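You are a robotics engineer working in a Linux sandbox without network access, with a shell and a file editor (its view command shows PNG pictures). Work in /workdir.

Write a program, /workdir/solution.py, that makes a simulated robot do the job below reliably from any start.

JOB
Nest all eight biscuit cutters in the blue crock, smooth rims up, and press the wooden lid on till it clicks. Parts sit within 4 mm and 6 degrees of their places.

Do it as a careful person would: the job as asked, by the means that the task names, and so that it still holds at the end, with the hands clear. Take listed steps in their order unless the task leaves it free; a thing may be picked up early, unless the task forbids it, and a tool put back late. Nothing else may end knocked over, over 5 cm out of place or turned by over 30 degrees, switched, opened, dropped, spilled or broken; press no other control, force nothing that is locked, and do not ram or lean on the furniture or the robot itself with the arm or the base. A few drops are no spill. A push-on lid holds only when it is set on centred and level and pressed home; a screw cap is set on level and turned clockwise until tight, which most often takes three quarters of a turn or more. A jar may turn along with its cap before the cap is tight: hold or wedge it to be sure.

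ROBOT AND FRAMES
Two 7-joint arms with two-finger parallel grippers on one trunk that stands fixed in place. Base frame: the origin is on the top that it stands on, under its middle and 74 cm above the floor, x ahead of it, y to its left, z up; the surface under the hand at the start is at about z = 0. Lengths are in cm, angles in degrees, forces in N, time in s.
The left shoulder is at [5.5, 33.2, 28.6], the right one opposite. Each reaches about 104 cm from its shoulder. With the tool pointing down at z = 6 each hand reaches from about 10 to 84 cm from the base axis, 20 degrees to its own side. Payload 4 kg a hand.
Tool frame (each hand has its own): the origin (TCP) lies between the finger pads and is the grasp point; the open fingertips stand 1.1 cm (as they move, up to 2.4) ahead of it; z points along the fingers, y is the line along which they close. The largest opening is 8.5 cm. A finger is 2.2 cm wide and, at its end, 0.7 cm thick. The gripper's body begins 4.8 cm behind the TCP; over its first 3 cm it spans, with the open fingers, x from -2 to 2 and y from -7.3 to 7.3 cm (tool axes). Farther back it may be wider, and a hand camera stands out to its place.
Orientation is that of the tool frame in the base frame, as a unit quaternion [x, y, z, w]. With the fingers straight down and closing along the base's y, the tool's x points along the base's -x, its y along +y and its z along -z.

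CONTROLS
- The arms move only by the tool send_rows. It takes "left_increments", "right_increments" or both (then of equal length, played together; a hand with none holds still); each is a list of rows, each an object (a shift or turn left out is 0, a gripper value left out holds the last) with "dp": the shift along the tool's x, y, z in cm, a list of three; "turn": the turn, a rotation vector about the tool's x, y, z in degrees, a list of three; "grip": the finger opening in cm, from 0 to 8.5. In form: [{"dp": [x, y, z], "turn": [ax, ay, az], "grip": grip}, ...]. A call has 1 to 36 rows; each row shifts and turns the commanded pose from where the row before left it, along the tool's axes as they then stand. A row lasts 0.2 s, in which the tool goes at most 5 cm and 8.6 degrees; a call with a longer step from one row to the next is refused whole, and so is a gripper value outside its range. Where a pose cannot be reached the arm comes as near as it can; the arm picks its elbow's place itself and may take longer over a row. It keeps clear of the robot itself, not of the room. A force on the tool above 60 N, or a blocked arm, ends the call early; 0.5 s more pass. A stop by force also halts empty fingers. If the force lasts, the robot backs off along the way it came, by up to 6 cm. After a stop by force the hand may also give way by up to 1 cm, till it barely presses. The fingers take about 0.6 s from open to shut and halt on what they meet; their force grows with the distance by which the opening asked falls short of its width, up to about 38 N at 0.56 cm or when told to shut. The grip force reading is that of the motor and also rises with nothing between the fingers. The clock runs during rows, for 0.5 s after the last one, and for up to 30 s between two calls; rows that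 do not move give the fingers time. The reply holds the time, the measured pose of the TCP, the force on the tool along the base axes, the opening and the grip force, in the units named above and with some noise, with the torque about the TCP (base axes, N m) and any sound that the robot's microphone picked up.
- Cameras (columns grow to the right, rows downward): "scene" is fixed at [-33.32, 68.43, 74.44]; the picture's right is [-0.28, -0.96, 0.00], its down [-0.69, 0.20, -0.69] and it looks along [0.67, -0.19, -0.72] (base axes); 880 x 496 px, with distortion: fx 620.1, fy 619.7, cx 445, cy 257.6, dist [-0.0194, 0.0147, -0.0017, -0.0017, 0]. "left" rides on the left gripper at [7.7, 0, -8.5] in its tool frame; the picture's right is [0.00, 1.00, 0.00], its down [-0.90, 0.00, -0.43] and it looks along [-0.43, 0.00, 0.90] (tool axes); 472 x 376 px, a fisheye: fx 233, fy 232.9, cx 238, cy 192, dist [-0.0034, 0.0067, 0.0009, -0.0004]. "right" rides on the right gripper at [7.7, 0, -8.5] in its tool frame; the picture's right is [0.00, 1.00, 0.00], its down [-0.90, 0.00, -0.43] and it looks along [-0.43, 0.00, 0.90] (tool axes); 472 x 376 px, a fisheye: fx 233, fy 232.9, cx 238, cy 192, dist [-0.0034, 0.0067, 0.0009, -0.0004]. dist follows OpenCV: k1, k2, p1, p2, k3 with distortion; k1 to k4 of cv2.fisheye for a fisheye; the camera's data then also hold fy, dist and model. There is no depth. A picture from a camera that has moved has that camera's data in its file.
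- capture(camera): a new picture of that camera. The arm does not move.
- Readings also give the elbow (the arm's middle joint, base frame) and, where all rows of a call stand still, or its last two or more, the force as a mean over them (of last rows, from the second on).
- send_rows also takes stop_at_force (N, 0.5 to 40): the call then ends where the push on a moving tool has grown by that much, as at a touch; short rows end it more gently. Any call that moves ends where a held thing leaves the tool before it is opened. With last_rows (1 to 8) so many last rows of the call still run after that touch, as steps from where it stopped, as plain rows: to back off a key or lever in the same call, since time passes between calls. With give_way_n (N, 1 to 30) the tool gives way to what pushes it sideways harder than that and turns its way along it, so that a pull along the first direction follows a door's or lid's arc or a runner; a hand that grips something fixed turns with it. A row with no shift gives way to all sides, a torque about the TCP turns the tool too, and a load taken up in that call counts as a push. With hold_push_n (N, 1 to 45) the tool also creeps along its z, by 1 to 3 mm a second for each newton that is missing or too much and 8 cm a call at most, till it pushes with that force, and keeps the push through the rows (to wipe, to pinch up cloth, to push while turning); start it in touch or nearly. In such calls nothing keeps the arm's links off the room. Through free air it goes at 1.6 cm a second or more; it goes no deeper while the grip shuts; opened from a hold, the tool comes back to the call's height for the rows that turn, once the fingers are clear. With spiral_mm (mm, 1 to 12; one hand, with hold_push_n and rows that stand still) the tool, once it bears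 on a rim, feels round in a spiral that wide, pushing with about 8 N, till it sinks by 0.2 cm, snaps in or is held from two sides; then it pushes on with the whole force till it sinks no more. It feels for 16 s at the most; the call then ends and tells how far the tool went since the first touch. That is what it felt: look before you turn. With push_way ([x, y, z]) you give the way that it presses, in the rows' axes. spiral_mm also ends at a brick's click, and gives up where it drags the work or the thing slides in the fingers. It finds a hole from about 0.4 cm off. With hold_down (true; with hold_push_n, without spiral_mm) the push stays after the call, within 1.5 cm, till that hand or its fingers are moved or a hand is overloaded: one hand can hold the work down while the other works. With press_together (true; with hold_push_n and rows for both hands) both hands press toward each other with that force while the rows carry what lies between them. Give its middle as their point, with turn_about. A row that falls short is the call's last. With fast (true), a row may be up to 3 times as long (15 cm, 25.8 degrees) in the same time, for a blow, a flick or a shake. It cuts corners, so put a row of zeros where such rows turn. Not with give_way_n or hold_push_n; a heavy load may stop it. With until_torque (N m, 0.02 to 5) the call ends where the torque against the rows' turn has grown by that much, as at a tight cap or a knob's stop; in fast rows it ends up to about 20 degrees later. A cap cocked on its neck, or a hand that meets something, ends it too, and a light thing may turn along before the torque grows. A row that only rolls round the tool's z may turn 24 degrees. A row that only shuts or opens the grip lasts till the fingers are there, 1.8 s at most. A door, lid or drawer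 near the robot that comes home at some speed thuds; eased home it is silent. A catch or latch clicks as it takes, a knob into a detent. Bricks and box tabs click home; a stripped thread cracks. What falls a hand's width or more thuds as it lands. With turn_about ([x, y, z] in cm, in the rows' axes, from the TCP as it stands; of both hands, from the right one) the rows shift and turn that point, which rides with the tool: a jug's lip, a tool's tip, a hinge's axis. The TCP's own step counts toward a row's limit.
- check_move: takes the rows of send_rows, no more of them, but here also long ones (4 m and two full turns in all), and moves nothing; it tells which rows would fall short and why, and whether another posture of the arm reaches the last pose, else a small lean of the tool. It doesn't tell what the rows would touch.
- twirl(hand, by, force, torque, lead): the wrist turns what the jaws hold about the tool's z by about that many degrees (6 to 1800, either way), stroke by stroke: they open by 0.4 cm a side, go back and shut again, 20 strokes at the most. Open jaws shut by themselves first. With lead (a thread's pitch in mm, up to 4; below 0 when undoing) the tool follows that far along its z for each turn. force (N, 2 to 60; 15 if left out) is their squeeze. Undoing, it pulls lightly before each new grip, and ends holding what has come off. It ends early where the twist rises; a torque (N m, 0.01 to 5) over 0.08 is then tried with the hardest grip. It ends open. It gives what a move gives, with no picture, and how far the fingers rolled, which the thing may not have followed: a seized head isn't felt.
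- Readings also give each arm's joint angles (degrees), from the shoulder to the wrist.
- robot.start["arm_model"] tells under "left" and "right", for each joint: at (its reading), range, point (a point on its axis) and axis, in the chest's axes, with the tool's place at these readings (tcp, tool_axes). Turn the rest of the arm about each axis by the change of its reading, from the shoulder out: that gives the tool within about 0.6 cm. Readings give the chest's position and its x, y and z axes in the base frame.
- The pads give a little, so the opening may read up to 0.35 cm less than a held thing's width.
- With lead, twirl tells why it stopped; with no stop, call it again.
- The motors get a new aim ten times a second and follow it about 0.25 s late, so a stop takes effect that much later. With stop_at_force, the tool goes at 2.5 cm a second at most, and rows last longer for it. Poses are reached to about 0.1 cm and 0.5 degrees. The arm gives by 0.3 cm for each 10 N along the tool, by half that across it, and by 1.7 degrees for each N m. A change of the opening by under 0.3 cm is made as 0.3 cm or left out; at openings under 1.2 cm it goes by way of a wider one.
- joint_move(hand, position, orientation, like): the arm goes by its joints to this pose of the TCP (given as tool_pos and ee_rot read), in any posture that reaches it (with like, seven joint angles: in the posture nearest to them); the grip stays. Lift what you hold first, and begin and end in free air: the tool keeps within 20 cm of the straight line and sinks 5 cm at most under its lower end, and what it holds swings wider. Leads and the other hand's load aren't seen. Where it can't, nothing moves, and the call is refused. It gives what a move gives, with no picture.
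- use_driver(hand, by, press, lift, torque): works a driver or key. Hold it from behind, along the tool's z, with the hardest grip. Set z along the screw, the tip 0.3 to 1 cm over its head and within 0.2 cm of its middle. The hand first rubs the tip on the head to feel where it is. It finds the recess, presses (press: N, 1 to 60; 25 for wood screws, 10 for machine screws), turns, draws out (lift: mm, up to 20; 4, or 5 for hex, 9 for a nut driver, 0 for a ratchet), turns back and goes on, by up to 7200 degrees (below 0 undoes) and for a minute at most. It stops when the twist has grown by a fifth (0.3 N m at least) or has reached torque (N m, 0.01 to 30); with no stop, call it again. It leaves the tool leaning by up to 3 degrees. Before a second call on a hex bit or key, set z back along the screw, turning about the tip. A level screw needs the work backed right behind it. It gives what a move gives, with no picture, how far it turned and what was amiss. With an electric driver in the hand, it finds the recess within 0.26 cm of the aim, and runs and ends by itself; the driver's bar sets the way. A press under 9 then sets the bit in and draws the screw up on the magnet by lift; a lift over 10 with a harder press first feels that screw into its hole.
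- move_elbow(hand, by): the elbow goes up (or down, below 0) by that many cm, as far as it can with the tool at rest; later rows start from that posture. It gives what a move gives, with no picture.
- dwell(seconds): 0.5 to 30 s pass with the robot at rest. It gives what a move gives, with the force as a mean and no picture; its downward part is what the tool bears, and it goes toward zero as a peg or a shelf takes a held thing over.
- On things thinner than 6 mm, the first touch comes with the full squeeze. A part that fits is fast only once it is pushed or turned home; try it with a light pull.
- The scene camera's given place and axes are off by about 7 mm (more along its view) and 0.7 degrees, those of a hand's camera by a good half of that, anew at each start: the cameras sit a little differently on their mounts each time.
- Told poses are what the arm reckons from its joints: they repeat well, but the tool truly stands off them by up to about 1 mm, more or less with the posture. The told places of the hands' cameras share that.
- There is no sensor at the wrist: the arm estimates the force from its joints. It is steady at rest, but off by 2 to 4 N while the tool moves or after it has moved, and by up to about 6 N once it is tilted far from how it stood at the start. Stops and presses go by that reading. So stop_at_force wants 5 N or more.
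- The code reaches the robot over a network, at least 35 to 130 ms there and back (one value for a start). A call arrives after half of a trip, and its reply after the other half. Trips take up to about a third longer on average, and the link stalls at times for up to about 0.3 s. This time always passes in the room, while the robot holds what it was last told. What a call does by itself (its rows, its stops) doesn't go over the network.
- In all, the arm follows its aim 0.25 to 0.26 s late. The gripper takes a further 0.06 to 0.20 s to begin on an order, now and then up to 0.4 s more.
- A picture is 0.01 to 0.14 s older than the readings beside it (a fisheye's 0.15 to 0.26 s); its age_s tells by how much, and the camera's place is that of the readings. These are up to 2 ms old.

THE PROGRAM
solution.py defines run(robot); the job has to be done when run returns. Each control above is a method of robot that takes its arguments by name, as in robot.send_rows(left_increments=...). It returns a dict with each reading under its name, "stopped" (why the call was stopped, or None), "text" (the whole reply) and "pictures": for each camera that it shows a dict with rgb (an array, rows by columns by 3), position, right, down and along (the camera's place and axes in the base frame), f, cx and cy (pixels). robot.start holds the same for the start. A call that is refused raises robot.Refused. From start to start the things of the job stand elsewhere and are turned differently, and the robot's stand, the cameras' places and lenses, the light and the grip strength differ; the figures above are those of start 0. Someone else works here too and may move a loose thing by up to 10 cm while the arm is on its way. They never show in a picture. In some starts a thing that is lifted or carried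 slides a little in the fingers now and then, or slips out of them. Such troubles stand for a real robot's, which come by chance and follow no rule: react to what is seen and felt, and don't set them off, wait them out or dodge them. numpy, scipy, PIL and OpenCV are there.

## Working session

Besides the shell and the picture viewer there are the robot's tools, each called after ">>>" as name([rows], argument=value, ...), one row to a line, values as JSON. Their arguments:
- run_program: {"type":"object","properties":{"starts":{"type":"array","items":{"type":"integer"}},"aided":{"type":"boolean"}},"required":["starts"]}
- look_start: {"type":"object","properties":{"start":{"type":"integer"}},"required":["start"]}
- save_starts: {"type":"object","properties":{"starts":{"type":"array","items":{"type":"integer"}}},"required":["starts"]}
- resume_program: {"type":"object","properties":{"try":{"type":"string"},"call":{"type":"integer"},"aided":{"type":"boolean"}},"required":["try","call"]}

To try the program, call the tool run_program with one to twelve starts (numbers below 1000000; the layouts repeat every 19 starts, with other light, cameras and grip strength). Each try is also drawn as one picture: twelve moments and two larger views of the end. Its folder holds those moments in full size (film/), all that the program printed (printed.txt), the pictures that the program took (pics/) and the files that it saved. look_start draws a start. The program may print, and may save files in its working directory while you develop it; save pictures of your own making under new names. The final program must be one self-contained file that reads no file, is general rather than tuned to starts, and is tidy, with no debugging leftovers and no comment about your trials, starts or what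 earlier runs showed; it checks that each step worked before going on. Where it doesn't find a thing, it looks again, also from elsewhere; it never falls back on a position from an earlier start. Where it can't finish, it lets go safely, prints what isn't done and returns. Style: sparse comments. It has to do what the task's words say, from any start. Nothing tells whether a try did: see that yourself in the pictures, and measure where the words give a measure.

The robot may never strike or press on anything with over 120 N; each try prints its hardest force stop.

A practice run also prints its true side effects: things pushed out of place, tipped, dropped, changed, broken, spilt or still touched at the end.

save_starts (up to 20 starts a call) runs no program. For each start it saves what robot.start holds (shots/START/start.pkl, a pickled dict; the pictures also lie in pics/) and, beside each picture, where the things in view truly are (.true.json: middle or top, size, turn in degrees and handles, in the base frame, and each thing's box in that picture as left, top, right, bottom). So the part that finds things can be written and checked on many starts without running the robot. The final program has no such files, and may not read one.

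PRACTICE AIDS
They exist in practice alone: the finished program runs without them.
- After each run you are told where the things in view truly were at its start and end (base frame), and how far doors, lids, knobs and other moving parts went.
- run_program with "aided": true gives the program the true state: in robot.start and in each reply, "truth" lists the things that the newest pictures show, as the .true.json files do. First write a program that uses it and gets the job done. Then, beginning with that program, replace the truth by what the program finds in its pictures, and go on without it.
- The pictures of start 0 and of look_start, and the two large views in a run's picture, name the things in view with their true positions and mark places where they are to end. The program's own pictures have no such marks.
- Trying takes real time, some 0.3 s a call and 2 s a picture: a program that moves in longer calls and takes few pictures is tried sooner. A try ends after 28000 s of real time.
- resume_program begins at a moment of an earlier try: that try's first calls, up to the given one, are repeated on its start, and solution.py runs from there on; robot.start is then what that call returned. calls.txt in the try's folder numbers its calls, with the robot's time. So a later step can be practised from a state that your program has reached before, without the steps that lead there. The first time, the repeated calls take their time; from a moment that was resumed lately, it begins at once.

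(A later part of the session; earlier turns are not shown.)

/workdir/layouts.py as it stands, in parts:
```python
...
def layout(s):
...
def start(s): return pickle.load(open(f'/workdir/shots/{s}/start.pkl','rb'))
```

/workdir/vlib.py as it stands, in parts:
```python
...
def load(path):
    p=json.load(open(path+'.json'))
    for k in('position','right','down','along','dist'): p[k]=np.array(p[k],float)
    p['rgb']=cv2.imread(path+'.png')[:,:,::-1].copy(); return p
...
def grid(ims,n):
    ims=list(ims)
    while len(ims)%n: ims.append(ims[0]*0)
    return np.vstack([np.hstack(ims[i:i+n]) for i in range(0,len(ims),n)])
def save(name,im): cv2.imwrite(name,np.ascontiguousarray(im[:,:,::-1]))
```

```bash
cd /workdir && cat src/d_arm.py && cat dev_aided.py && cat vlib.py && cat layouts.py && head -c 3000 runs/005_start5/printed.txt
```

```text
# ---------------------------------------------------------------- moving one arm

class Arm:
    def __init__(self, robot, side):
        self.robot, self.side = robot, side
        self.read(robot.start)
        self.resync()

    def read(self, reply):
        self.reply = reply
        self.position = np.array(reply[f'{self.side}_tool_pos'])
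        self.axes = Rotation.from_quat(reply[f'{self.side}_ee_rot']).as_matrix()
        self.width = reply[f'{self.side}_width']
        self.joints = np.array(reply[f'{self.side}_joint angles'])
        self.joints[::2] *= SIGN[self.side]
        self.elbow = np.array(reply[f'{self.side}_elbow'])
        return reply

    def resync(self):
        """Take the measured pose for the commanded one."""
        self.aim, self.aim_axes = self.position, self.axes
        yaw = np.degrees(np.arctan2(-self.axes[0, 1], self.axes[1, 1]))
        pitch = np.degrees(np.arctan2(self.axes[2, 0], -self.axes[2, 2]))
        self.pose = unwound(self.side, [*self.position, yaw, pitch], self.joints[6])

    def limbs(self):
        wrist = self.position - WRIST_TO_TCP * self.axes[:, 2]
        return [(shoulder(self.side), self.elbow, 6.5), (self.elbow, wrist, 6.5),
                (wrist, self.position - 7 * self.axes[:, 2], 10.0)]

    def move(self, *waypoints, speed=4.0, grip=None, **options):
        """Goes through the waypoints, easing at each. Returns why it was stopped, or None."""
        poses, last = [], self.pose
        for goal in waypoints:
            change = goal - last
            length = max(np.linalg.norm(change[:3]) / speed, np.hypot(*change[3:]) / 7.5, 0.1)
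            count = int(np.ceil(length)) + 2
            steps = np.minimum(np.minimum(np.arange(count) + 1, count - np.arange(count)), 3)
            poses += list(last + np.outer(steps.cumsum() / steps.sum(), change))
            last = goal
        for first in range(0, len(poses), 36):
            rows = []
            for pose in poses[first:first + 36]:
                axes = tool_axes(pose)
                turn = Rotation.from_matrix(self.aim_axes.T @ axes).as_rotvec(degrees=True)
                rows.append({'dp': ((pose[:3] - self.aim) @ self.aim_axes).tolist(), 'turn': turn.tolist()})
                self.pose, self.aim, self.aim_axes = pose, pose[:3], axes
            if grip is not None:
                rows[0]['grip'] = float(grip)
            stopped = self.send(rows, **options)
            if stopped:
                self.resync()
                return stopped
        return None

    def send(self, rows, **options):
        return self.read(self.robot.send_rows(**{f'{self.side}_increments': rows}, **options))['stopped']

    def grip(self, width):
        self.send([{'grip': float(width)}])
        return self.width

    def picture(self):
        self.read(self.robot.dwell(seconds=0.5))
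        return self.robot.capture(camera=self.side)['pictures'][self.side]


import pickle,time
np.set_printoptions(precision=2,suppress=True,linewidth=200)
class Rec:
    def __init__(s,robot):
        s.r=robot; s.start=robot.start; s.Refused=robot.Refused; s.log=[('start',{},robot.start)]; s.truth={}; s.upd(robot.start); s.tag=''
    def upd(s,res):
        for t in res.get('truth',[]):
            n=t['name']; k='crock' if 'crock' in n else 'lid' if 'wooden lid' in n else n.split()[0] if 'cutter' in n else n
            s.truth[k]=t
    def __getattr__(s,name):
        f=getattr(s.r,name)
        def g(**kw):
            res=f(**kw); s.upd(res); s.log.append((name+':'+s.tag,kw,res)); return res
        return g
    def save(s): pickle.dump(s.log,open('log.pkl','wb'))
YAW,PIT=[a.ravel() for a in np.meshgrid(np.arange(0,360,10.),[0,10,-10,20,-20,30,-28,40,-38,-48])]
def run(robot):
    robot=Rec(robot)
    try: job(robot)
    finally: robot.save()
def job(robot):
    T=robot.truth
    arms={s:Arm(robot,s) for s in SIGN}
    k=[t for n,t in T.items() if 'gable' in n or 'holder' in n][0]['centre'][1]; k=(40.5 if k<15 else 35.5,k)
    room=Room(k[0]+32.5,k[1]+64.8)
    gx,gy=np.meshgrid(np.arange(MAP_SHAPE[0])+MAP_ORIGIN[0],np.arange(MAP_SHAPE[1])+MAP_ORIGIN[1],indexing='ij')
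    room.clutter[(abs(gx-k[0])<8.5)&(gy<k[1]+8)]=10; room.clutter[(gx>k[0]+12)&(gy<k[1]+1)]=28
    def upd():
        room.cylinders={n:(*T[n]['centre'][:2],RADIUS[n],HEIGHT[n]) for n in RADIUS if n in T}
        room.limbs={s:a.limbs() for s,a in arms.items()}
    def rep(a,tag,st=None):
        e=a.position-a.aim; rv=Rotation.from_matrix(a.aim_axes.T@a.axes).as_rotvec(degrees=True)
        print(f'{len(robot.log)-1:3d} {a.reply["clock"]:6.1f} {a.side[0]} {tag:10s}',a.pose.round(1),'err',e,rv.round(1),'j',a.joints.round(0),'dj',(a.joints-posture(a.side,a.pose)[0]).round(0)[[0,2,4,6]],'w',a.width,st or '')
    def travel(a,goal,tag,w=None,skip=(),speed=4.0):
        upd(); way=room.route(a.side,a.pose,goal,hand_balls(max(a.width,w or 0)),skip)
        st=a.move(*way,grip=w,speed=speed); rep(a,tag+str(len(way)),st)
    def pic(a,tag): robot.tag=tag; a.picture(); robot.tag=''
    def park(a):
        if a.side=='left': goal=unwound('left',[52,29,72,175,60])
        else: goal=unwound('right',[33,-33,34,180,0])
        if np.abs(goal-a.pose).max()>1: travel(a,goal,'park',w=3)
    def survey(a):
        for rel in (110,0,-110) if a.joints[6]>0 else (-110,0,110):
            c=np.array([38,14.]) if a.side=='right' else np.array([36,room.left_wall-26])
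            p=unwound(a.side,[*c,20,0,0]); p[3]+=posture(a.side,p)[0][6]-rel
            travel(a,p,'survey',w=8.5); pic(a,'survey')
    done=set(); cur=None
    def ok(side,poses,w,skip):
        m=[room.margins(side,P,hand_balls(w),skip) for P in poses]
        g=np.min([a for a,b in m],0); sl=np.min([b for a,b in m],0)
        return 20*np.maximum(2.5-g,0)**2+1000*(g<0.5)+1000*(sl<0)+0.1*np.maximum(15-sl,0)**2
    def look_pose(P,c):
        L=pose_at(side,np.array([*c,4.3]),[6.5,0,7],P[...,3],P[...,4]); L[...,2]=np.maximum(L[...,2],P[...,2]+3); return L
    for n in list(CUTTERS)+['lid']:
        upd(); room.limbs={}
        r=CUTTERS.get(n,KNOB_RADIUS); w=min(8.5,2*r+1.3); top=HEIGHT[n]; best=None
        depth=(1.4 if n!='lid' else 1.9)
        G=lambda pit:np.stack([0*pit,0*pit,fingertip(2*r)-(depth-1.1*abs(np.sin(np.radians(pit)))*0.8)/np.cos(np.radians(pit))],-1)
        p=T[n]['centre'][:2]; c=T['crock']['centre'][:2]
        ztop=4.4+0.25+depth if n!='lid' else 7.0
        for side in SIGN:
            P=pose_at(side,np.array([*p,top]),G(PIT),YAW,PIT); Q=pose_at(side,np.array([*c,ztop]),G(PIT),YAW,PIT)
            c1=ok(side,[raised(P,d) for d in(0,2.5,5.5)],w,(n,)); c2=ok(side,[Q,raised(Q,3),look_pose(Q,c)],w,(n,'crock',*done))
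            C=c1[:,None]+c2[None]+1e4*(PIT[:,None]!=PIT[None])+abs(PIT[:,None])*(1 if n!='lid' else 3)+0.1*abs(P[:,None,3]-Q[None,:,3])+(30*(side!=cur)+0.05*abs(P[:,None,3]-arms[side].pose[3])*(side==cur))
            i,j=np.unravel_index(C.argmin(),C.shape)
            if best is None or C[i,j]<best[0]: best=(C[i,j],side,P[i],Q[j])
        cost,side,P,Q=best; a=arms[side]; print('==',n,round(cost),side,P,Q)
        if cost>1000: continue
        if side!=cur:
            park(arms['left' if side=='right' else 'right'])
            if side not in done: survey(a); done.add(side)
            cur=side
        travel(a,raised(P,5.5),'hover',w=w); pic(a,'hover '+n)
        P[:2]+=np.array(T[n]['centre'][:2])-p
        rep(a,'near',a.move(raised(P,2.0),speed=2))
        rep(a,'down',a.move(P,speed=0.6,stop_at_force=8))
        a.grip(0); rep(a,'grip'); pic(a,'grasp '+n)
        L=look_pose(Q,c)
        rep(a,'lift',a.move(raised(P,5.5),speed=2))
        travel(a,L,'carry',skip=(n,),speed=3); pic(a,'look '+n); print('   ',T[n]['centre'],T[n]['tilt'],T['crock']['centre'])
        Q[:2]+=np.array(T['crock']['centre'][:2])-c
        E=raised(Q,(1.85 if n!='lid' else 1.5))
        rep(a,'entry',a.move(raised(Q,3),E,speed=2)); pic(a,'entry '+n); print('   ',T[n]['centre'],T[n]['tilt'])
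        if n=='lid':
            rep(a,'insert',a.move(raised(Q,-1),speed=0.4,stop_at_force=6)); print('   ',T[n]['centre'],T[n]['tilt'],a.reply['text'].split('\n')[-1]); pic(a,'touch')
            for F in (10,20,30,40):
                a.send([{}]*5,hold_push_n=F); a.resync(); rep(a,'press'); print('   ',F,T[n]['centre'],T[n]['tilt'],a.reply[side+'_mean force'],[(k,v) for k,v in a.reply.items() if not k.startswith(('left','right','chest','text','truth','pict'))])
        else:
            rep(a,'insert',a.move(Q,speed=0.5,stop_at_force=6))
        a.grip(min(8.5,2*r+0.8)); 
        rep(a,'up',a.move(raised(a.pose,1.5),speed=1)); rep(a,'up',a.move(L,speed=2,grip=8.5)); pic(a,'check '+n)
        print('   ->',T[n]['centre'],T[n]['tilt'],T['crock']['centre']); done.add(n)
    rep(a,'up',a.move(raised(a.pose,8)))
import numpy as np, cv2, json, pickle
def load(path):
    p=json.load(open(path+'.json'))
    for k in('position','right','down','along','dist'): p[k]=np.array(p[k],float)
    p['rgb']=cv2.imread(path+'.png')[:,:,::-1].copy(); return p
def project(p,P):
    R=np.array([p['right'],p['down'],p['along']]); q=(np.asarray(P,float)-p['position'])@R.T
    x,y,z=q[...,0],q[...,1],q[...,2]; k=p['dist']
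    if p['model']=='fisheye':
        r=np.hypot(x,y)+1e-12; t=np.arctan2(r,z); t2=t*t
        s=t*(1+t2*(k[0]+t2*(k[1]+t2*(k[2]+t2*k[3]))))/r; u,v=x*s,y*s
    else:
        x,y=x/z,y/z; r2=x*x+y*y; s=1+r2*(k[0]+r2*(k[1]+r2*k[4]))
        u=x*s+2*k[2]*x*y+k[3]*(r2+2*x*x); v=y*s+k[2]*(r2+2*y*y)+2*k[3]*x*y
    return np.stack([p['f']*u+p['cx'],p['fy']*v+p['cy']],-1)
def rect(p,c,z,half,res):
    g=np.arange(-half,half,res); X,Y=np.meshgrid(g,g,indexing='ij')
    uv=project(p,np.stack([X+c[0],Y+c[1],X*0+z],-1)).astype(np.float32)
    return cv2.remap(p['rgb'],uv[...,0],uv[...,1],cv2.INTER_CUBIC)
def grid(ims,n):
    ims=list(ims)
    while len(ims)%n: ims.append(ims[0]*0)
    return np.vstack([np.hstack(ims[i:i+n]) for i in range(0,len(ims),n)])
def save(name,im): cv2.imwrite(name,np.ascontiguousarray(im[:,:,::-1]))
import json,pickle,numpy as np
def layout(s):
    T={}
    for c in ['scene','left','right']:
        for t in json.load(open(f'/workdir/shots/{s}/pics/000_{c}.true.json'))['things']: T.setdefault(t['name'],t)
    out={}
    for n,t in T.items():
        k=n.split()[0]
        if 'cutter' in n: out[k]=np.array(t['centre'][:2])
        if 'crock' in n: out['crock']=np.array(t['centre'][:2])
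        if 'wooden lid' in n: out['lid']=np.array(t['centre'][:2])
    g=[t for n,t in T.items() if 'holder' in n or 'gable' in n][0]
    out['kit']=np.array([40.5 if s else 35.5,g['centre'][1]])
    return out
def start(s): return pickle.load(open(f'/workdir/shots/{s}/start.pkl','rb'))
== white 30 right [ 50.    14.2    2.96 120.     0.  ] [ 36.2   20.3    5.81 120.     0.  ]
  1    8.1 l park3      [ 50.2  28.5  68.1 187.8  52.8] err [0. 0. 0.] [0. 0. 0.] j [ -94.   10. -132.   65.   42.   79.  -34.] dj [-116. -132.   18.   -8.] w 3.0 stopped in row 33 (left hand): the arm was blocked (upper arm on something outside); the commanded pose is now the measured one
  2    9.9 r survey1    [ 38.   14.   20.  345.8   0. ] err [ 0.    0.01 -0.06] [ 0.2 -0.  -0.4] j [ -56.   40.   -2.   68.    1.   72. -111.] dj [-1. -2.  1. -1.] w 8.51 
  5   15.2 r survey1    [ 38.   14.   20.  235.8   0. ] err [-0.07  0.02 -0.07] [0.1 0.3 0.1] j [-71.  42. -30.  70.  20.  73. -14.] dj [-15. -30.  20. -14.] w 8.51 
  8   20.4 r survey1    [ 38.   14.   20.  125.8   0. ] err [-0.05 -0.02 -0.02] [ 0.1  0.1 -0.3] j [-81.  47. -54.  70.  37.  80.  84.] dj [-26. -54.  37. -25.] w 8.51 
 11   23.7 r hover1     [ 50.   14.2   8.5 120.    0. ] err [-0.01  0.06 -0.09] [-0.1 -0.1 -0.2] j [-65.  64. -50.  56.  45.  77.  84.] dj [-18. -50.  45. -23.] w 8.51 
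 14   26.3 r near       [ 50.   14.2   5.  120.    0. ] err [-0.05  0.06 -0.1 ] [ 0.1 -0.1 -0.2] j [-66.  66. -49.  58.  46.  73.  83.] dj [-18. -49.  46. -24.] w 8.51 
 15   28.1 r down       [ 50.   14.2   3.  120.    0. ] err [-0.04  0.07 -0.04] [ 0.1 -0.1 -0.2] j [-65.  67. -48.  58.  46.  71.  83.] dj [-18. -48.  46. -24.] w 8.51 
 16   29.9 r grip       [ 50.   14.2   3.  120.    0. ] err [-0.03  0.07 -0.  ] [ 0.1 -0.1 -0.2] j [-65.  67. -48.  58.  46.  71.  83.] dj [-18. -48.  46. -24.] w 8.21 
 19   32.7 r lift       [ 50.   14.2   8.5 120.    0. ] err [-0.03  0.04  0.03] [ 0.1 -0.1 -0.2] j [-65.  63. -49.  56.  44.  76.  85.] dj [-18. -49.  44. -22.] w 8.21 
 20   35.1 r carry1     [ 33.   25.9  11.3 120.    0. ] err [-0.05 -0.02 -0.05] [ 0.1 -0.1 -0.3] j [-84.  62. -51.  54.  44.  80. 104.] dj [-18. -51.  44. -22.] w 8.21 
    [33.0, 25.8, 9.9] 0 [36.2, 20.3, 2.2]
 23   38.8 r entry      [ 36.2  20.3   7.7 120.    0. ] err [-0.03  0.08  0.02] [ 0.1 -0.1 -0.2] j [-82.  60. -51.  67.  45.  72.  94.] dj [-22. -51.  45. -27.] w 8.21 
    [36.2, 20.3, 6.3] 0
 26   41.8 r insert     [ 36.2  20.3   5.8 120.    0. ] err [-0.07  0.03  0.02] [ 0.1 -0.1 -0.2] j [-82.  62. -50.  68.  46.  70.  93.] dj [-22. -50.  46. -28.] w 8.21 
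 28   44.4 r up         [ 36.2  20.3   7.3 120.    0. ] err [-0.03  0.04  0.04] [ 0.1 -0.1 -0.2] j [-82.  61. -50.  67.  45.  71.  94.] dj [-22. -50.  45. -27.] w 8.51 
 29   46.2 r up         [ 33.   25.9  11.3 120.    0. ] err [-0.07  0.03 -0.01] [ 0.1 -0.1 -0.2] j [-83.  62. -50.  54.  44.  80. 104.] dj [-18. -50.  44. -21.] w 8.51 
   -> [36.2, 20.2, 2.6] 0 [36.2, 20.3, 2.2]
== teal 28 right [ 19.66  40.25   3.5  110.   -28.  ] [ 36.26  20.15   6.35 110.   -28.  ]
 32   49.7 r hover1     [ 19.7  40.2   9.  110.  -28. ] err [-0.09  0.02  0.03] [-0.2  0.1 -0.2] j [-90.  61. -41.  64.  68.  57. 106.] dj [-17. -41.  42. -19.] w 8.51 
 35   52.5 r near       [ 19.7  40.2   5.5 110.  -
```

```bash
cd /workdir && cat devlib.py; python3 -c "
from layouts import *
np.set_printoptions(precision=1,suppress=True,linewidth=200)
for s in range(19):
    L=layout(s); st=start(s)
    print(s,{k:tuple(v) for k,v in L.items()})
    print('    L',st['left_tool_pos'],st['left_joint angles'],st['left_elbow'],' R',st['right_tool_pos'],st['right_joint angles'])
" | sed 's/np.float64//g'; python3 -c "
import pickle
st=pickle.load(open('/workdir/shots/5/start.pkl','rb'))
print(st.keys()); print(st['arm_model'])"; nproc; free -g
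```

```text
import numpy as np, time, pickle
from scipy.spatial.transform import Rotation as Ro
def Rdown(yaw=0,pitch=0):
    return Ro.from_euler('z',yaw,degrees=True)*Ro.from_quat([0,1,0,0])*Ro.from_euler('y',pitch,degrees=True)
class Dev:
    def __init__(s,robot):
        s.r=robot; s.last=robot.start; s.log=[]
    def pose(s,h): return np.array(s.last[h+'_tool_pos']),Ro.from_quat(s.last[h+'_ee_rot'])
    def note(s,tag,res,t0,h):
        s.last=res if h+'_tool_pos' in res else s.last
        print(tag,'%.1fs'%(time.time()-t0),{k:res.get(k) for k in ['clock','stopped',h+'_tool_pos',h+'_ee_rot',h+'_wrist_force',h+'_width',h+'_grip_force',h+'_joint angles']},list(res.get('pictures',{})))
        s.log.append((tag,res))
    def rows(s,h,p,R=None,step=4.0,rs=7.0,grip=None,still=0):
        p0,R0=s.pose(h)
        if R is None: R=R0
        p=np.array(p,float); rv=(R0.inv()*R).as_rotvec()
        n=int(max(1,np.ceil(np.linalg.norm(p-p0)/step),np.ceil(np.degrees(np.linalg.norm(rv))/rs)))
        rows=[]
        for i in range(n):
            Ri=R0*Ro.from_rotvec(rv*i/n)
            row={'dp':Ri.inv().apply((p-p0)/n).tolist(),'turn':np.degrees(rv/n).tolist()}
            if grip is not None: row['grip']=grip
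            rows.append(row)
        return rows+[{'dp':[0,0,0]}]*still
    def go(s,h,p,R=None,step=4.0,rs=7.0,grip=None,still=0,tag='go',**kw):
        t0=time.time()
        res=s.r.send_rows(**{h+'_increments':s.rows(h,p,R,step,rs,grip,still)},**kw)
        s.note(tag+' '+str(np.round(p,2)),res,t0,h); return res
    def grip(s,h,w):
        t0=time.time(); res=s.r.send_rows(**{h+'_increments':[{'grip':w}]}); s.note('grip %.2f'%w,res,t0,h); return res
    def cap(s,c,tag='cap'):
        t0=time.time(); res=s.r.capture(camera=c); print(tag,c,'%.1fs'%(time.time()-t0),list(res)); s.log.append((tag,res)); return res
    def save(s): pickle.dump(s.log,open('log.pkl','wb'))
    def fine(s,h,p,R=None,**kw):
        s.go(h,p,R,**kw)
        for i in range(2):
            q,Q=s.pose(h)
            if np.linalg.norm(q-np.array(p))<0.04: break
            s.go(h,p,R,tag='  fix')
    def truth(s,name):
        T=s.last['truth']
        for t in T:
            if t['name'].startswith(name): return t
0 {'crock': ((35.1), (54.3)), 'white': ((49.0), (60.2)), 'teal': ((31.7), (70.2)), 'green': ((7.3), (42.8)), 'yellow': ((22.3), (64.1)), 'orange': ((22.2), (40.5)), 'red': ((7.1), (67.3)), 'pink': ((49.8), (40.0)), 'purple': ((25.3), (32.9)), 'lid': ((39.2), (33.3)), 'kit': ((35.5), (16.2))}
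    L [16.44, 66.13, 27.35] [-68.6, 7.7, 4.6, 104.7, -0.6, 67.7, -106.6] [7.5, 38.49, 70.32]  R [37.64, 1.02, 26.09] [46.5, 23.4, -0.6, 85.5, 0.3, 71.0, 132.9]
1 {'crock': ((34.9), (25.6)), 'white': ((57.2), (28.3)), 'teal': ((39.0), (42.4)), 'green': ((37.1), (10.3)), 'yellow': ((25.5), (38.5)), 'orange': ((18.0), (19.7)), 'red': ((41.4), (1.4)), 'pink': ((18.3), (33.7)), 'purple': ((30.8), (2.7)), 'lid': ((50.5), (12.4)), 'kit': ((40.5), (-13.8))}
    L [38.99, 43.04, 31.49] [6.8, 5.4, 26.5, 99.9, -2.4, 75.3, -159.7] [10.3, 33.1, 70.41]  R [37.49, 3.27, 27.34] [48.7, 25.0, -0.4, 80.6, 0.2, 74.4, 131.0]
2 {'crock': ((43.7), (26.5)), 'white': ((57.8), (38.3)), 'teal': ((45.5), (41.1)), 'green': ((35.6), (12.6)), 'yellow': ((42.7), (51.5)), 'orange': ((25.9), (18.4)), 'red': ((19.2), (49.4)), 'pink': ((16.6), (34.7)), 'purple': ((34.2), (24.1)), 'lid': ((60.1), (21.0)), 'kit': ((40.5), (-8.8))}
    L [40.6, 47.82, 33.71] [6.9, 9.8, 36.6, 91.8, -5.9, 80.4, -149.8] [13.52, 32.79, 70.01]  R [37.43, 3.67, 27.25] [49.1, 25.3, -0.1, 80.2, 0.0, 74.5, 130.8]
3 {'crock': ((35.1), (13.3)), 'white': ((58.8), (21.0)), 'teal': ((45.4), (28.3)), 'green': ((23.1), (3.5)), 'yellow': ((21.1), (22.6)), 'orange': ((31.0), (-5.9)), 'red': ((21.6), (11.7)), 'pink': ((31.3), (39.9)), 'purple': ((42.2), (-0.2)), 'lid': ((58.5), (3.2)), 'kit': ((40.5), (-18.8))}
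    L [30.59, 34.43, 33.89] [-90.4, -23.5, -56.4, 107.2, -19.5, 86.4, -142.5] [5.3, 15.7, 66.99]  R [37.59, -0.93, 28.98] [42.9, 20.5, -3.4, 84.4, 1.3, 75.2, 133.6]
4 {'crock': ((36.2), (13.0)), 'white': ((49.3), (34.7)), 'teal': ((32.7), (29.3)), 'green': ((33.5), (-0.9)), 'yellow': ((37.3), (40.3)), 'orange': ((19.5), (6.4)), 'red': ((43.2), (1.1)), 'pink': ((22.0), (26.9)), 'purple': ((14.4), (14.8)), 'lid': ((60.6), (3.3)), 'kit': ((40.5), (-18.8))}
    L [28.14, 36.31, 31.12] [-95.4, -27.3, -52.5, 114.2, -21.4, 83.7, -131.4] [7.11, 13.3, 65.8]  R [37.3, 5.36, 25.75] [51.3, 27.4, 1.0, 79.6, -0.5, 72.9, 129.7]
5 {'crock': ((36.2), (20.3)), 'white': ((50.0), (14.2)), 'teal': ((19.6), (40.4)), 'green': ((25.1), (19.7)), 'yellow': ((47.8), (28.0)), 'orange': ((31.9), (5.3)), 'red': ((26.1), (-4.7)), 'pink': ((32.6), (32.4)), 'purple': ((19.0), (31.8)), 'lid': ((47.5), (-1.5)), 'kit': ((40.5), (-18.8))}
    L [30.13, 34.76, 24.81] [-101.3, -26.4, -66.9, 121.5, -25.6, 71.4, -134.5] [8.89, 14.0, 66.0]  R [37.11, 6.04, 31.87] [51.3, 26.3, 0.1, 70.0, -0.1, 83.6, 128.8]
6 {'crock': ((39.0), (21.0)), 'white': ((58.4), (23.1)), 'teal': ((37.7), (39.1)), 'green': ((40.1), (-3.4)), 'yellow': ((17.2), (37.8)), 'orange': ((27.1), (3.5)), 'red': ((26.1), (18.6)), 'pink': ((25.3), (31.3)), 'purple': ((19.6), (1.9)), 'lid': ((55.8), (-1.5)), 'kit': ((40.5), (-18.8))}
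    L [27.11, 37.11, 27.76] [-82.5, -19.3, -49.8, 120.5, -15.4, 72.9, -141.1] [3.31, 18.81, 68.1]  R [37.61, 1.03, 28.28] [47.0, 22.4, 0.0, 82.8, 0.0, 74.7, 133.1]
7 {'crock': ((30.2), (16.6)), 'white': ((17.6), (27.1)), 'teal': ((43.6), (14.8)), 'green': ((55.2), (14.7)), 'yellow': ((43.5), (37.9)), 'orange': ((31.9), (6.4)), 'red': ((51.7), (24.7)), 'pink': ((14.0), (10.3)), 'purple': ((21.9), (1.8)), 'lid': ((53.2), (0.6)), 'kit': ((40.5), (-18.8))}
    L [31.37, 33.6, 34.3] [-95.6, -26.6, -58.5, 105.6, -22.4, 89.2, -139.5] [7.1, 13.71, 65.99]  R [37.37, 4.51, 34.99] [53.1, 24.4, 5.4, 67.3, -2.2, 88.3, 131.8]
8 {'crock': ((35.5), (21.8)), 'white': ((51.9), (29.7)), 'teal': ((47.3), (42.1)), 'green': ((24.9), (5.4)), 'yellow': ((30.3), (35.0)), 'orange': ((39.4), (10.6)), 'red': ((31.1), (44.6)), 'pink': ((37.2), (52.0)), 'purple': ((22.5), (39.9)), 'lid': ((49.5), (16.5)), 'kit': ((40.5), (-8.8))}
    L [43.24, 45.39, 25.3] [17.7, 17.8, 47.7, 101.1, -14.2, 67.4, -145.8] [18.91, 29.71, 68.5]  R [37.56, 2.02, 30.15] [50.6, 22.7, 4.4, 78.8, -1.8, 78.5, 133.8]
9 {'crock': ((35.4), (12.9)), 'white': ((56.3), (21.5)), 'teal': ((19.9), (17.6)), 'green': ((43.2), (25.0)), 'yellow': ((31.5), (35.8)), 'orange': ((37.5), (-0.7)), 'red': ((32.9), (24.0)), 'pink': ((19.1), (5.5)), 'purple': ((23.2), (33.3)), 'lid': ((55.3), (5.4)), 'kit': ((40.5), (-18.8))}
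    L [25.64, 38.2, 25.66] [-86.1, -20.2, -49.4, 125.0, -16.3, 69.3, -135.6] [4.21, 18.09, 67.89]  R [37.16, 6.01, 27.83] [51.8, 27.3, 0.9, 76.0, -0.5, 76.7, 129.1]
10 {'crock': ((20.6), (35.7)), 'white': ((45.0), (23.6)), 'teal': ((43.0), (37.7)), 'green': ((39.2), (9.6)), 'yellow': ((24.3), (18.9)), 'orange': ((27.2), (-2.4)), 'red': ((33.7), (21.2)), 'pink': ((18.5), (7.3)), 'purple': ((28.4), (27.0)), 'lid': ((52.0), (3.9)), 'kit': ((40.5), (-13.8))}
    L [21.07, 31.16, 30.28] [-72.6, -35.2, -34.7, 122.6, -19.1, 87.6, -136.0] [-1.92, 9.79, 62.8]  R [37.21, 4.85, 30.12] [50.1, 25.5, -0.2, 74.5, 0.1, 80.0, 129.7]
11 {'crock': ((36.2), (13.7)), 'white': ((51.8), (29.3)), 'teal': ((36.0), (33.5)), 'green': ((17.8), (5.0)), 'yellow': ((15.9), (29.1)), 'orange': ((29.8), (-5.0)), 'red': ((26.3), (38.9)), 'pink': ((21.9), (18.6)), 'purple': ((44.8), (20.8)), 'lid': ((54.5), (9.0)), 'kit': ((40.5), (-18.8))}
    L [23.76, 29.19, 33.63] [-77.5, -35.8, -39.8, 114.4, -22.1, 94.3, -138.2] [-0.09, 8.82, 62.5]  R [37.55, 1.83, 33.89] [48.4, 21.9, 1.1, 73.1, -0.4, 85.0, 132.7]
12 {'crock': ((42.1), (14.5)), 'white': ((59.4), (31.2)), 'teal': ((36.8), (37.1)), 'green': ((22.8), (2.1)), 'yellow': ((24.8), (38.3)), 'orange': ((36.4), (-4.9)), 'red': ((44.5), (26.3)), 'pink': ((14.4), (16.3)), 'purple': ((20.8), (21.6)), 'lid': ((51.9), (-0.6)), 'kit': ((40.5), (-18.8))}
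    L [24.3, 28.73, 27.49] [29.6, -15.5, 12.2, 125.2, 3.5, 70.0, 160.9] [-3.42, 39.0, 69.2]  R [37.63, 1.23, 27.09] [45.7, 23.2, -2.1, 83.8, 0.9, 73.0, 132.1]
13 {'crock': ((33.7), (41.5)), 'white': ((52.5), (39.1)), 'teal': ((42.8), (56.1)), 'green': ((35.4), (14.4)), 'yellow': ((24.9), (52.7)), 'orange': ((30.6), (30.4)), 'red': ((18.6), (39.7)), 'pink': ((11.7), (47.2)), 'purple': ((25.2), (13.4)), 'lid': ((50.0), (17.3)), 'kit': ((40.5), (1.2))}
    L [37.75, 56.05, 35.44] [-17.3, 11.1, 23.8, 86.0, -4.5, 83.9, -138.8] [13.81, 36.0, 69.79]  R [37.37, 4.12, 35.46] [49.4, 24.1, -0.4, 66.9, 0.2, 89.0, 130.2]
14 {'crock': ((33.8), (18.3)), 'white': ((54.6), (31.8)), 'teal': ((39.7), (34.4)), 'green': ((49.9), (-3.0)), 'yellow': ((29.5), (34.1)), 'orange': ((25.8), (-6.1)), 'red': ((20.1), (38.8)), 'pink': ((40.1), (4.8)), 'purple': ((10.0), (21.4)), 'lid': ((59.9), (12.1)), 'kit': ((40.5), (-18.8))}
    L [26.7, 37.44, 31.96] [-69.5, -18.0, -39.0, 114.3, -11.4, 80.1, -146.1] [0.71, 20.71, 68.51]  R [37.56, 0.08, 32.04] [48.4, 20.4, 3.2, 78.8, -1.0, 80.9, 134.9]
15 {'crock': ((10.0), (64.4)), 'white': ((51.7), (57.4)), 'teal': ((37.2), (54.4)), 'green': ((54.4), (43.1)), 'yellow': ((22.7), (62.4)), 'orange': ((20.4), (39.0)), 'red': ((31.9), (30.8)), 'pink': ((40.8), (64.2)), 'purple': ((33.5), (41.2)), 'lid': ((53.7), (29.8)), 'kit': ((40.5), (11.2))}
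    L [42.22, 54.84, 35.27] [-8.1, 16.1, 32.0, 81.1, -8.4, 85.3, -140.2] [17.71, 35.3, 68.89]  R [37.59, 1.7, 33.56] [48.1, 21.8, 0.9, 74.0, -0.3, 84.2, 132.8]
16 {'crock': ((33.6), (16.8)), 'white': ((48.8), (21.9)), 'teal': ((16.6), (29.8)), 'green': ((28.9), (2.9)), 'yellow': ((34.0), (37.5)), 'orange': ((33.5), (28.6)), 'red': ((17.4), (10.7)), 'pink': ((42.2), (7.1)), 'purple': ((22.6), (-4.8)), 'lid': ((54.7), (-1.0)), 'kit': ((40.5), (-18.8))}
    L [25.86, 38.0, 30.01] [-54.6, -15.3, -28.8, 118.5, -7.6, 75.2, -151.4] [-1.1, 24.09, 69.09]  R [37.25, 5.39, 32.46] [53.8, 25.5, 5.2, 70.2, -2.3, 84.4, 131.1]
17 {'crock': ((37.7), (20.2)), 'white': ((58.4), (30.9)), 'teal': ((31.9), (36.8)), 'green': ((25.0), (14.7)), 'yellow': ((16.1), (23.8)), 'orange': ((25.7), (25.6)), 'red': ((30.5), (-1.2)), 'pink': ((25.0), (7.0)), 'purple': ((16.1), (3.7)), 'lid': ((54.9), (4.7)), 'kit': ((40.5), (-18.8))}
    L [20.5, 31.55, 30.16] [-73.1, -35.6, -33.3, 123.3, -18.6, 87.7, -134.3] [-1.8, 9.5, 62.62]  R [37.1, 6.17, 29.98] [52.3, 26.7, 1.5, 72.8, -0.8, 80.4, 129.3]
18 {'crock': ((37.6), (39.6)), 'white': ((56.5), (47.4)), 'teal': ((33.0), (57.4)), 'green': ((31.7), (27.0)), 'yellow': ((15.2), (56.6)), 'orange': ((27.0), (44.0)), 'red': ((43.2), (57.9)), 'pink': ((20.9), (30.5)), 'purple': ((48.0), (42.2)), 'lid': ((53.5), (30.8)), 'kit': ((40.5), (11.2))}
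    L [44.26, 56.42, 33.88] [-6.7, 20.7, 37.3, 78.6, -12.4, 84.8, -136.7] [21.0, 35.39, 67.8]  R [37.58, 1.24, 26.76] [45.2, 23.4, -2.9, 84.3, 1.2, 72.4, 131.8]
dict_keys(['stopped', 'text', 'clock', 'left_tool_pos', 'left_ee_rot', 'left_wrist_force', 'left_moment', 'left_width', 'left_grip_force', 'left_joint angles', 'left_elbow', 'right_tool_pos', 'right_ee_rot', 'right_wrist_force', 'right_moment', 'right_width', 'right_grip_force', 'right_joint angles', 'right_elbow', 'chest position', 'chest axes', 'pictures', 'arm_model'])
{'left': {'at': [-101.35, -26.39, -66.89, 121.45, -25.56, 71.38, -134.54], 'range': [[-175.0, 175.0], [-126.0, 126.0], [-175.0, 175.0], [2.0, 145.0], [-175.0, 175.0], [-117.0, 117.0], [-175.0, 175.0]], 'point': [[6.0, 33.0, -12.83], [5.47, 32.89, 0.0], [6.69, 23.6, 18.85], [8.88, 13.97, 37.43], [23.08, 27.59, 30.53], [30.13, 34.73, 27.16], [30.15, 34.73, 10.41]], 'axis': [[0.0, 0.0, -1.0], [-0.9804, -0.1968, 0.0], [0.0875, -0.4358, 0.8958], [-0.5469, 0.7306, 0.4088], [0.6647, 0.6758, -0.3186], [-0.713, 0.7012, -0.0001], [0.0006, 0.0004, -1.0]], 'slides': [False, False, False, False, False, False, False], 'tcp': [30.16, 34.73, -3.79], 'tool_axes': [[-1.0, -0.0003, -0.0006], [-0.0003, 1.0, 0.0004], [0.0006, 0.0004, -1.0]]}, 'right': {'at': [51.31, 26.33, 0.09, 70.01, -0.07, 83.63, 128.79], 'range': [[-175.0, 175.0], [-126.0, 126.0], [-175.0, 175.0], [2.0, 145.0], [-175.0, 175.0], [-117.0, 117.0], [-175.0, 175.0]], 'point': [[6.0, -33.0, -12.83], [6.42, -33.34, 0.0], [12.75, -26.45, 18.86], [18.09, -18.77, 37.71], [30.56, -2.22, 35.41], [37.14, 6.0, 34.24], [37.13, 6.02, 17.49]], 'axis': [[0.0, 0.0, 1.0], [-0.7805, 0.6251, 0.0], [-0.2773, -0.3462, -0.8963], [-0.7797, 0.6262, -0.0007], [-0.6224, -0.7748, 0.1105], [-0.7796, 0.6263, 0.0006], [0.0002,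 -0.0007, 1.0]], 'slides': [False, False, False, False, False, False, False], 'tcp': [37.12, 6.03, 3.29], 'tool_axes': [[-1.0, -0.0002, 0.0002], [-0.0002, 1.0, 0.0007], [-0.0002, 0.0007, -1.0]]}}
2
               total        used        free      shared  buff/cache   available
Mem:               3           0           3           0           0           3
Swap:              0           0           0
```

View /workdir/shots/5/pics/000_scene.png

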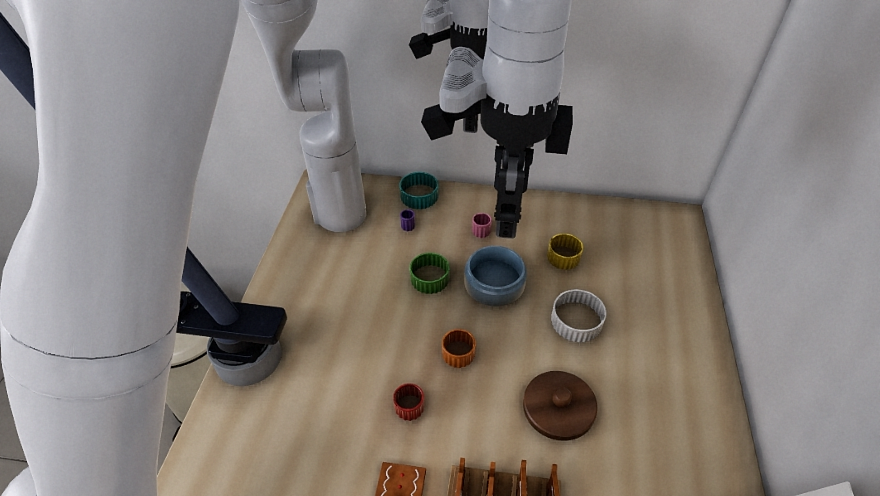

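```bash
cd /workdir && cat > t_show.py <<'EOF'
import pickle,sys,numpy as np,cv2
from vlib import *
log=pickle.load(open(sys.argv[1]+'/log.pkl','rb'))
pics=[(i,n,list(r['pictures'].values())[0]) for i,(n,k,r) in enumerate(log) if n.startswith('capture')]
print([(i,n[8:]) for i,n,p in pics])
print({k:(v if k!='rgb' else v.shape) for k,v in pics[0][2].items()})
sel=[p['rgb'] for i,n,p in pics if n[8:] in sys.argv[2].split(',')]
save('v/a.png',grid([cv2.resize(s,None,fx=1.35,fy=1.35,interpolation=cv2.INTER_CUBIC) for s in sel],3))
EOF
python3 t_show.py runs/005_start5 'survey,hover white,grasp white,look white'
```

```text
[(4, 'survey'), (7, 'survey'), (10, 'survey'), (13, 'hover white'), (18, 'grasp white'), (22, 'look white'), (25, 'entry white'), (31, 'check white'), (34, 'hover teal'), (39, 'grasp teal'), (43, 'look teal'), (46, 'entry teal'), (52, 'check teal'), (55, 'hover green'), (60, 'grasp green'), (64, 'look green'), (67, 'entry green'), (73, 'check green'), (76, 'hover yellow'), (81, 'grasp yellow'), (85, 'look yellow'), (88, 'entry yellow'), (94, 'check yellow'), (97, 'hover orange'), (102, 'grasp orange'), (106, 'look orange'), (109, 'entry orange'), (115, 'check orange'), (118, 'hover red'), (123, 'grasp red'), (127, 'look red'), (130, 'entry red'), (136, 'check red'), (139, 'hover pink'), (144, 'grasp pink'), (148, 'look pink'), (151, 'entry pink'), (157, 'check pink'), (160, 'hover purple'), (165, 'grasp purple'), (169, 'look purple'), (172, 'entry purple'), (178, 'check purple'), (181, 'hover lid'), (186, 'grasp lid'), (190, 'look lid'), (193, 'entry lid'), (196, 'touch'), (205, 'check lid')]
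{'position': array([30.54, 15.81, 28.57]), 'right': array([ 0.2406,  0.9706, -0.0018]), 'down': array([ 0.8761, -0.2163,  0.4308]), 'along': array([ 0.4178, -0.1052, -0.9025]), 'f': 233.0, 'cx': 238.0, 'cy': 192.0, 'fy': 232.9, 'dist': array([-0.0034,  0.0067,  0.0009, -0.0004]), 'model': 'fisheye', 'age_s': 0.236, 'rgb': (376, 472, 3)}
```

View /workdir/v/a.png

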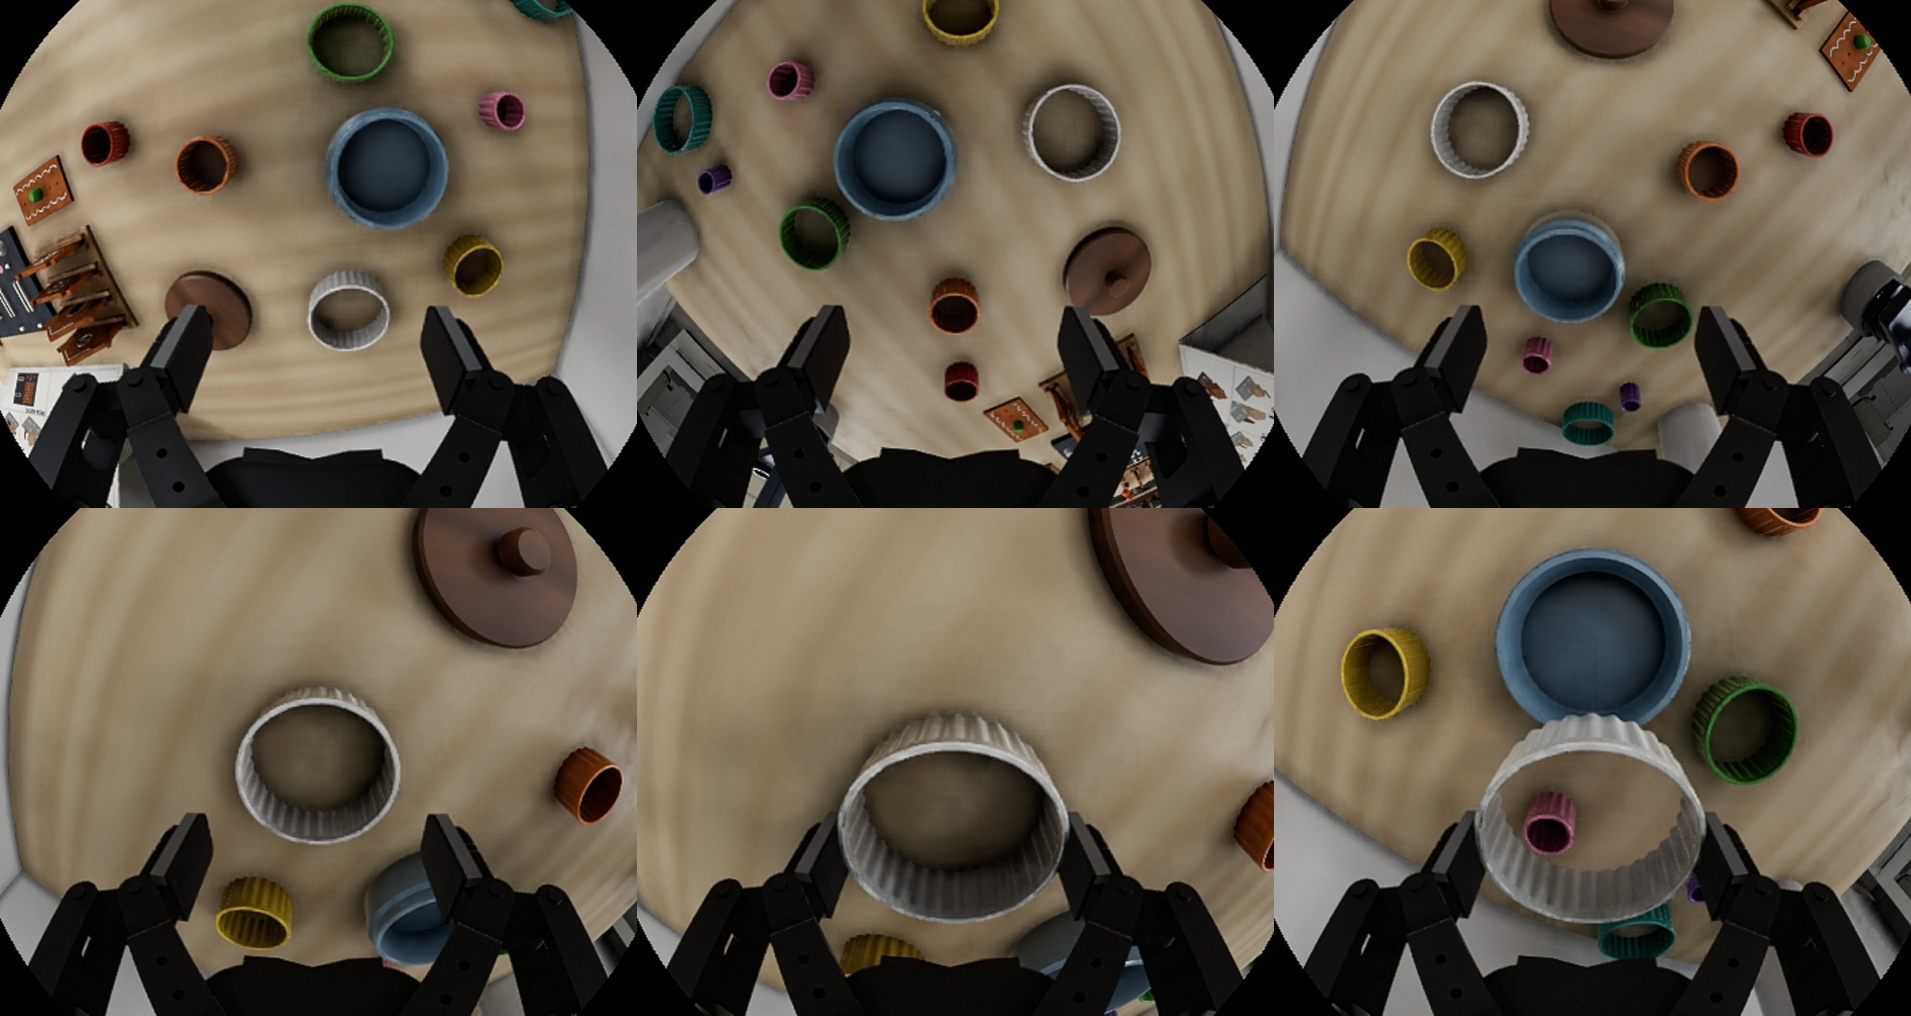

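```bash
cd /workdir && cat > t_show2.py <<'EOF'
import pickle,sys,numpy as np,cv2
from vlib import *
log=pickle.load(open(sys.argv[1]+'/log.pkl','rb'))
pics=[(i,n,list(r['pictures'].values())[0]) for i,(n,k,r) in enumerate(log) if n.startswith('capture')]
sel=[p['rgb'][20:320,110:370] for i,n,p in pics if n[8:] in sys.argv[2].split(',')]
save('v/a.png',grid([cv2.resize(s,None,fx=1.9,fy=1.9,interpolation=cv2.INTER_CUBIC) for s in sel],4))
EOF
python3 t_show2.py runs/005_start5 'look green,entry green,check green,hover purple,look purple,entry purple,check purple,look lid'
```

```text
(no output)
```

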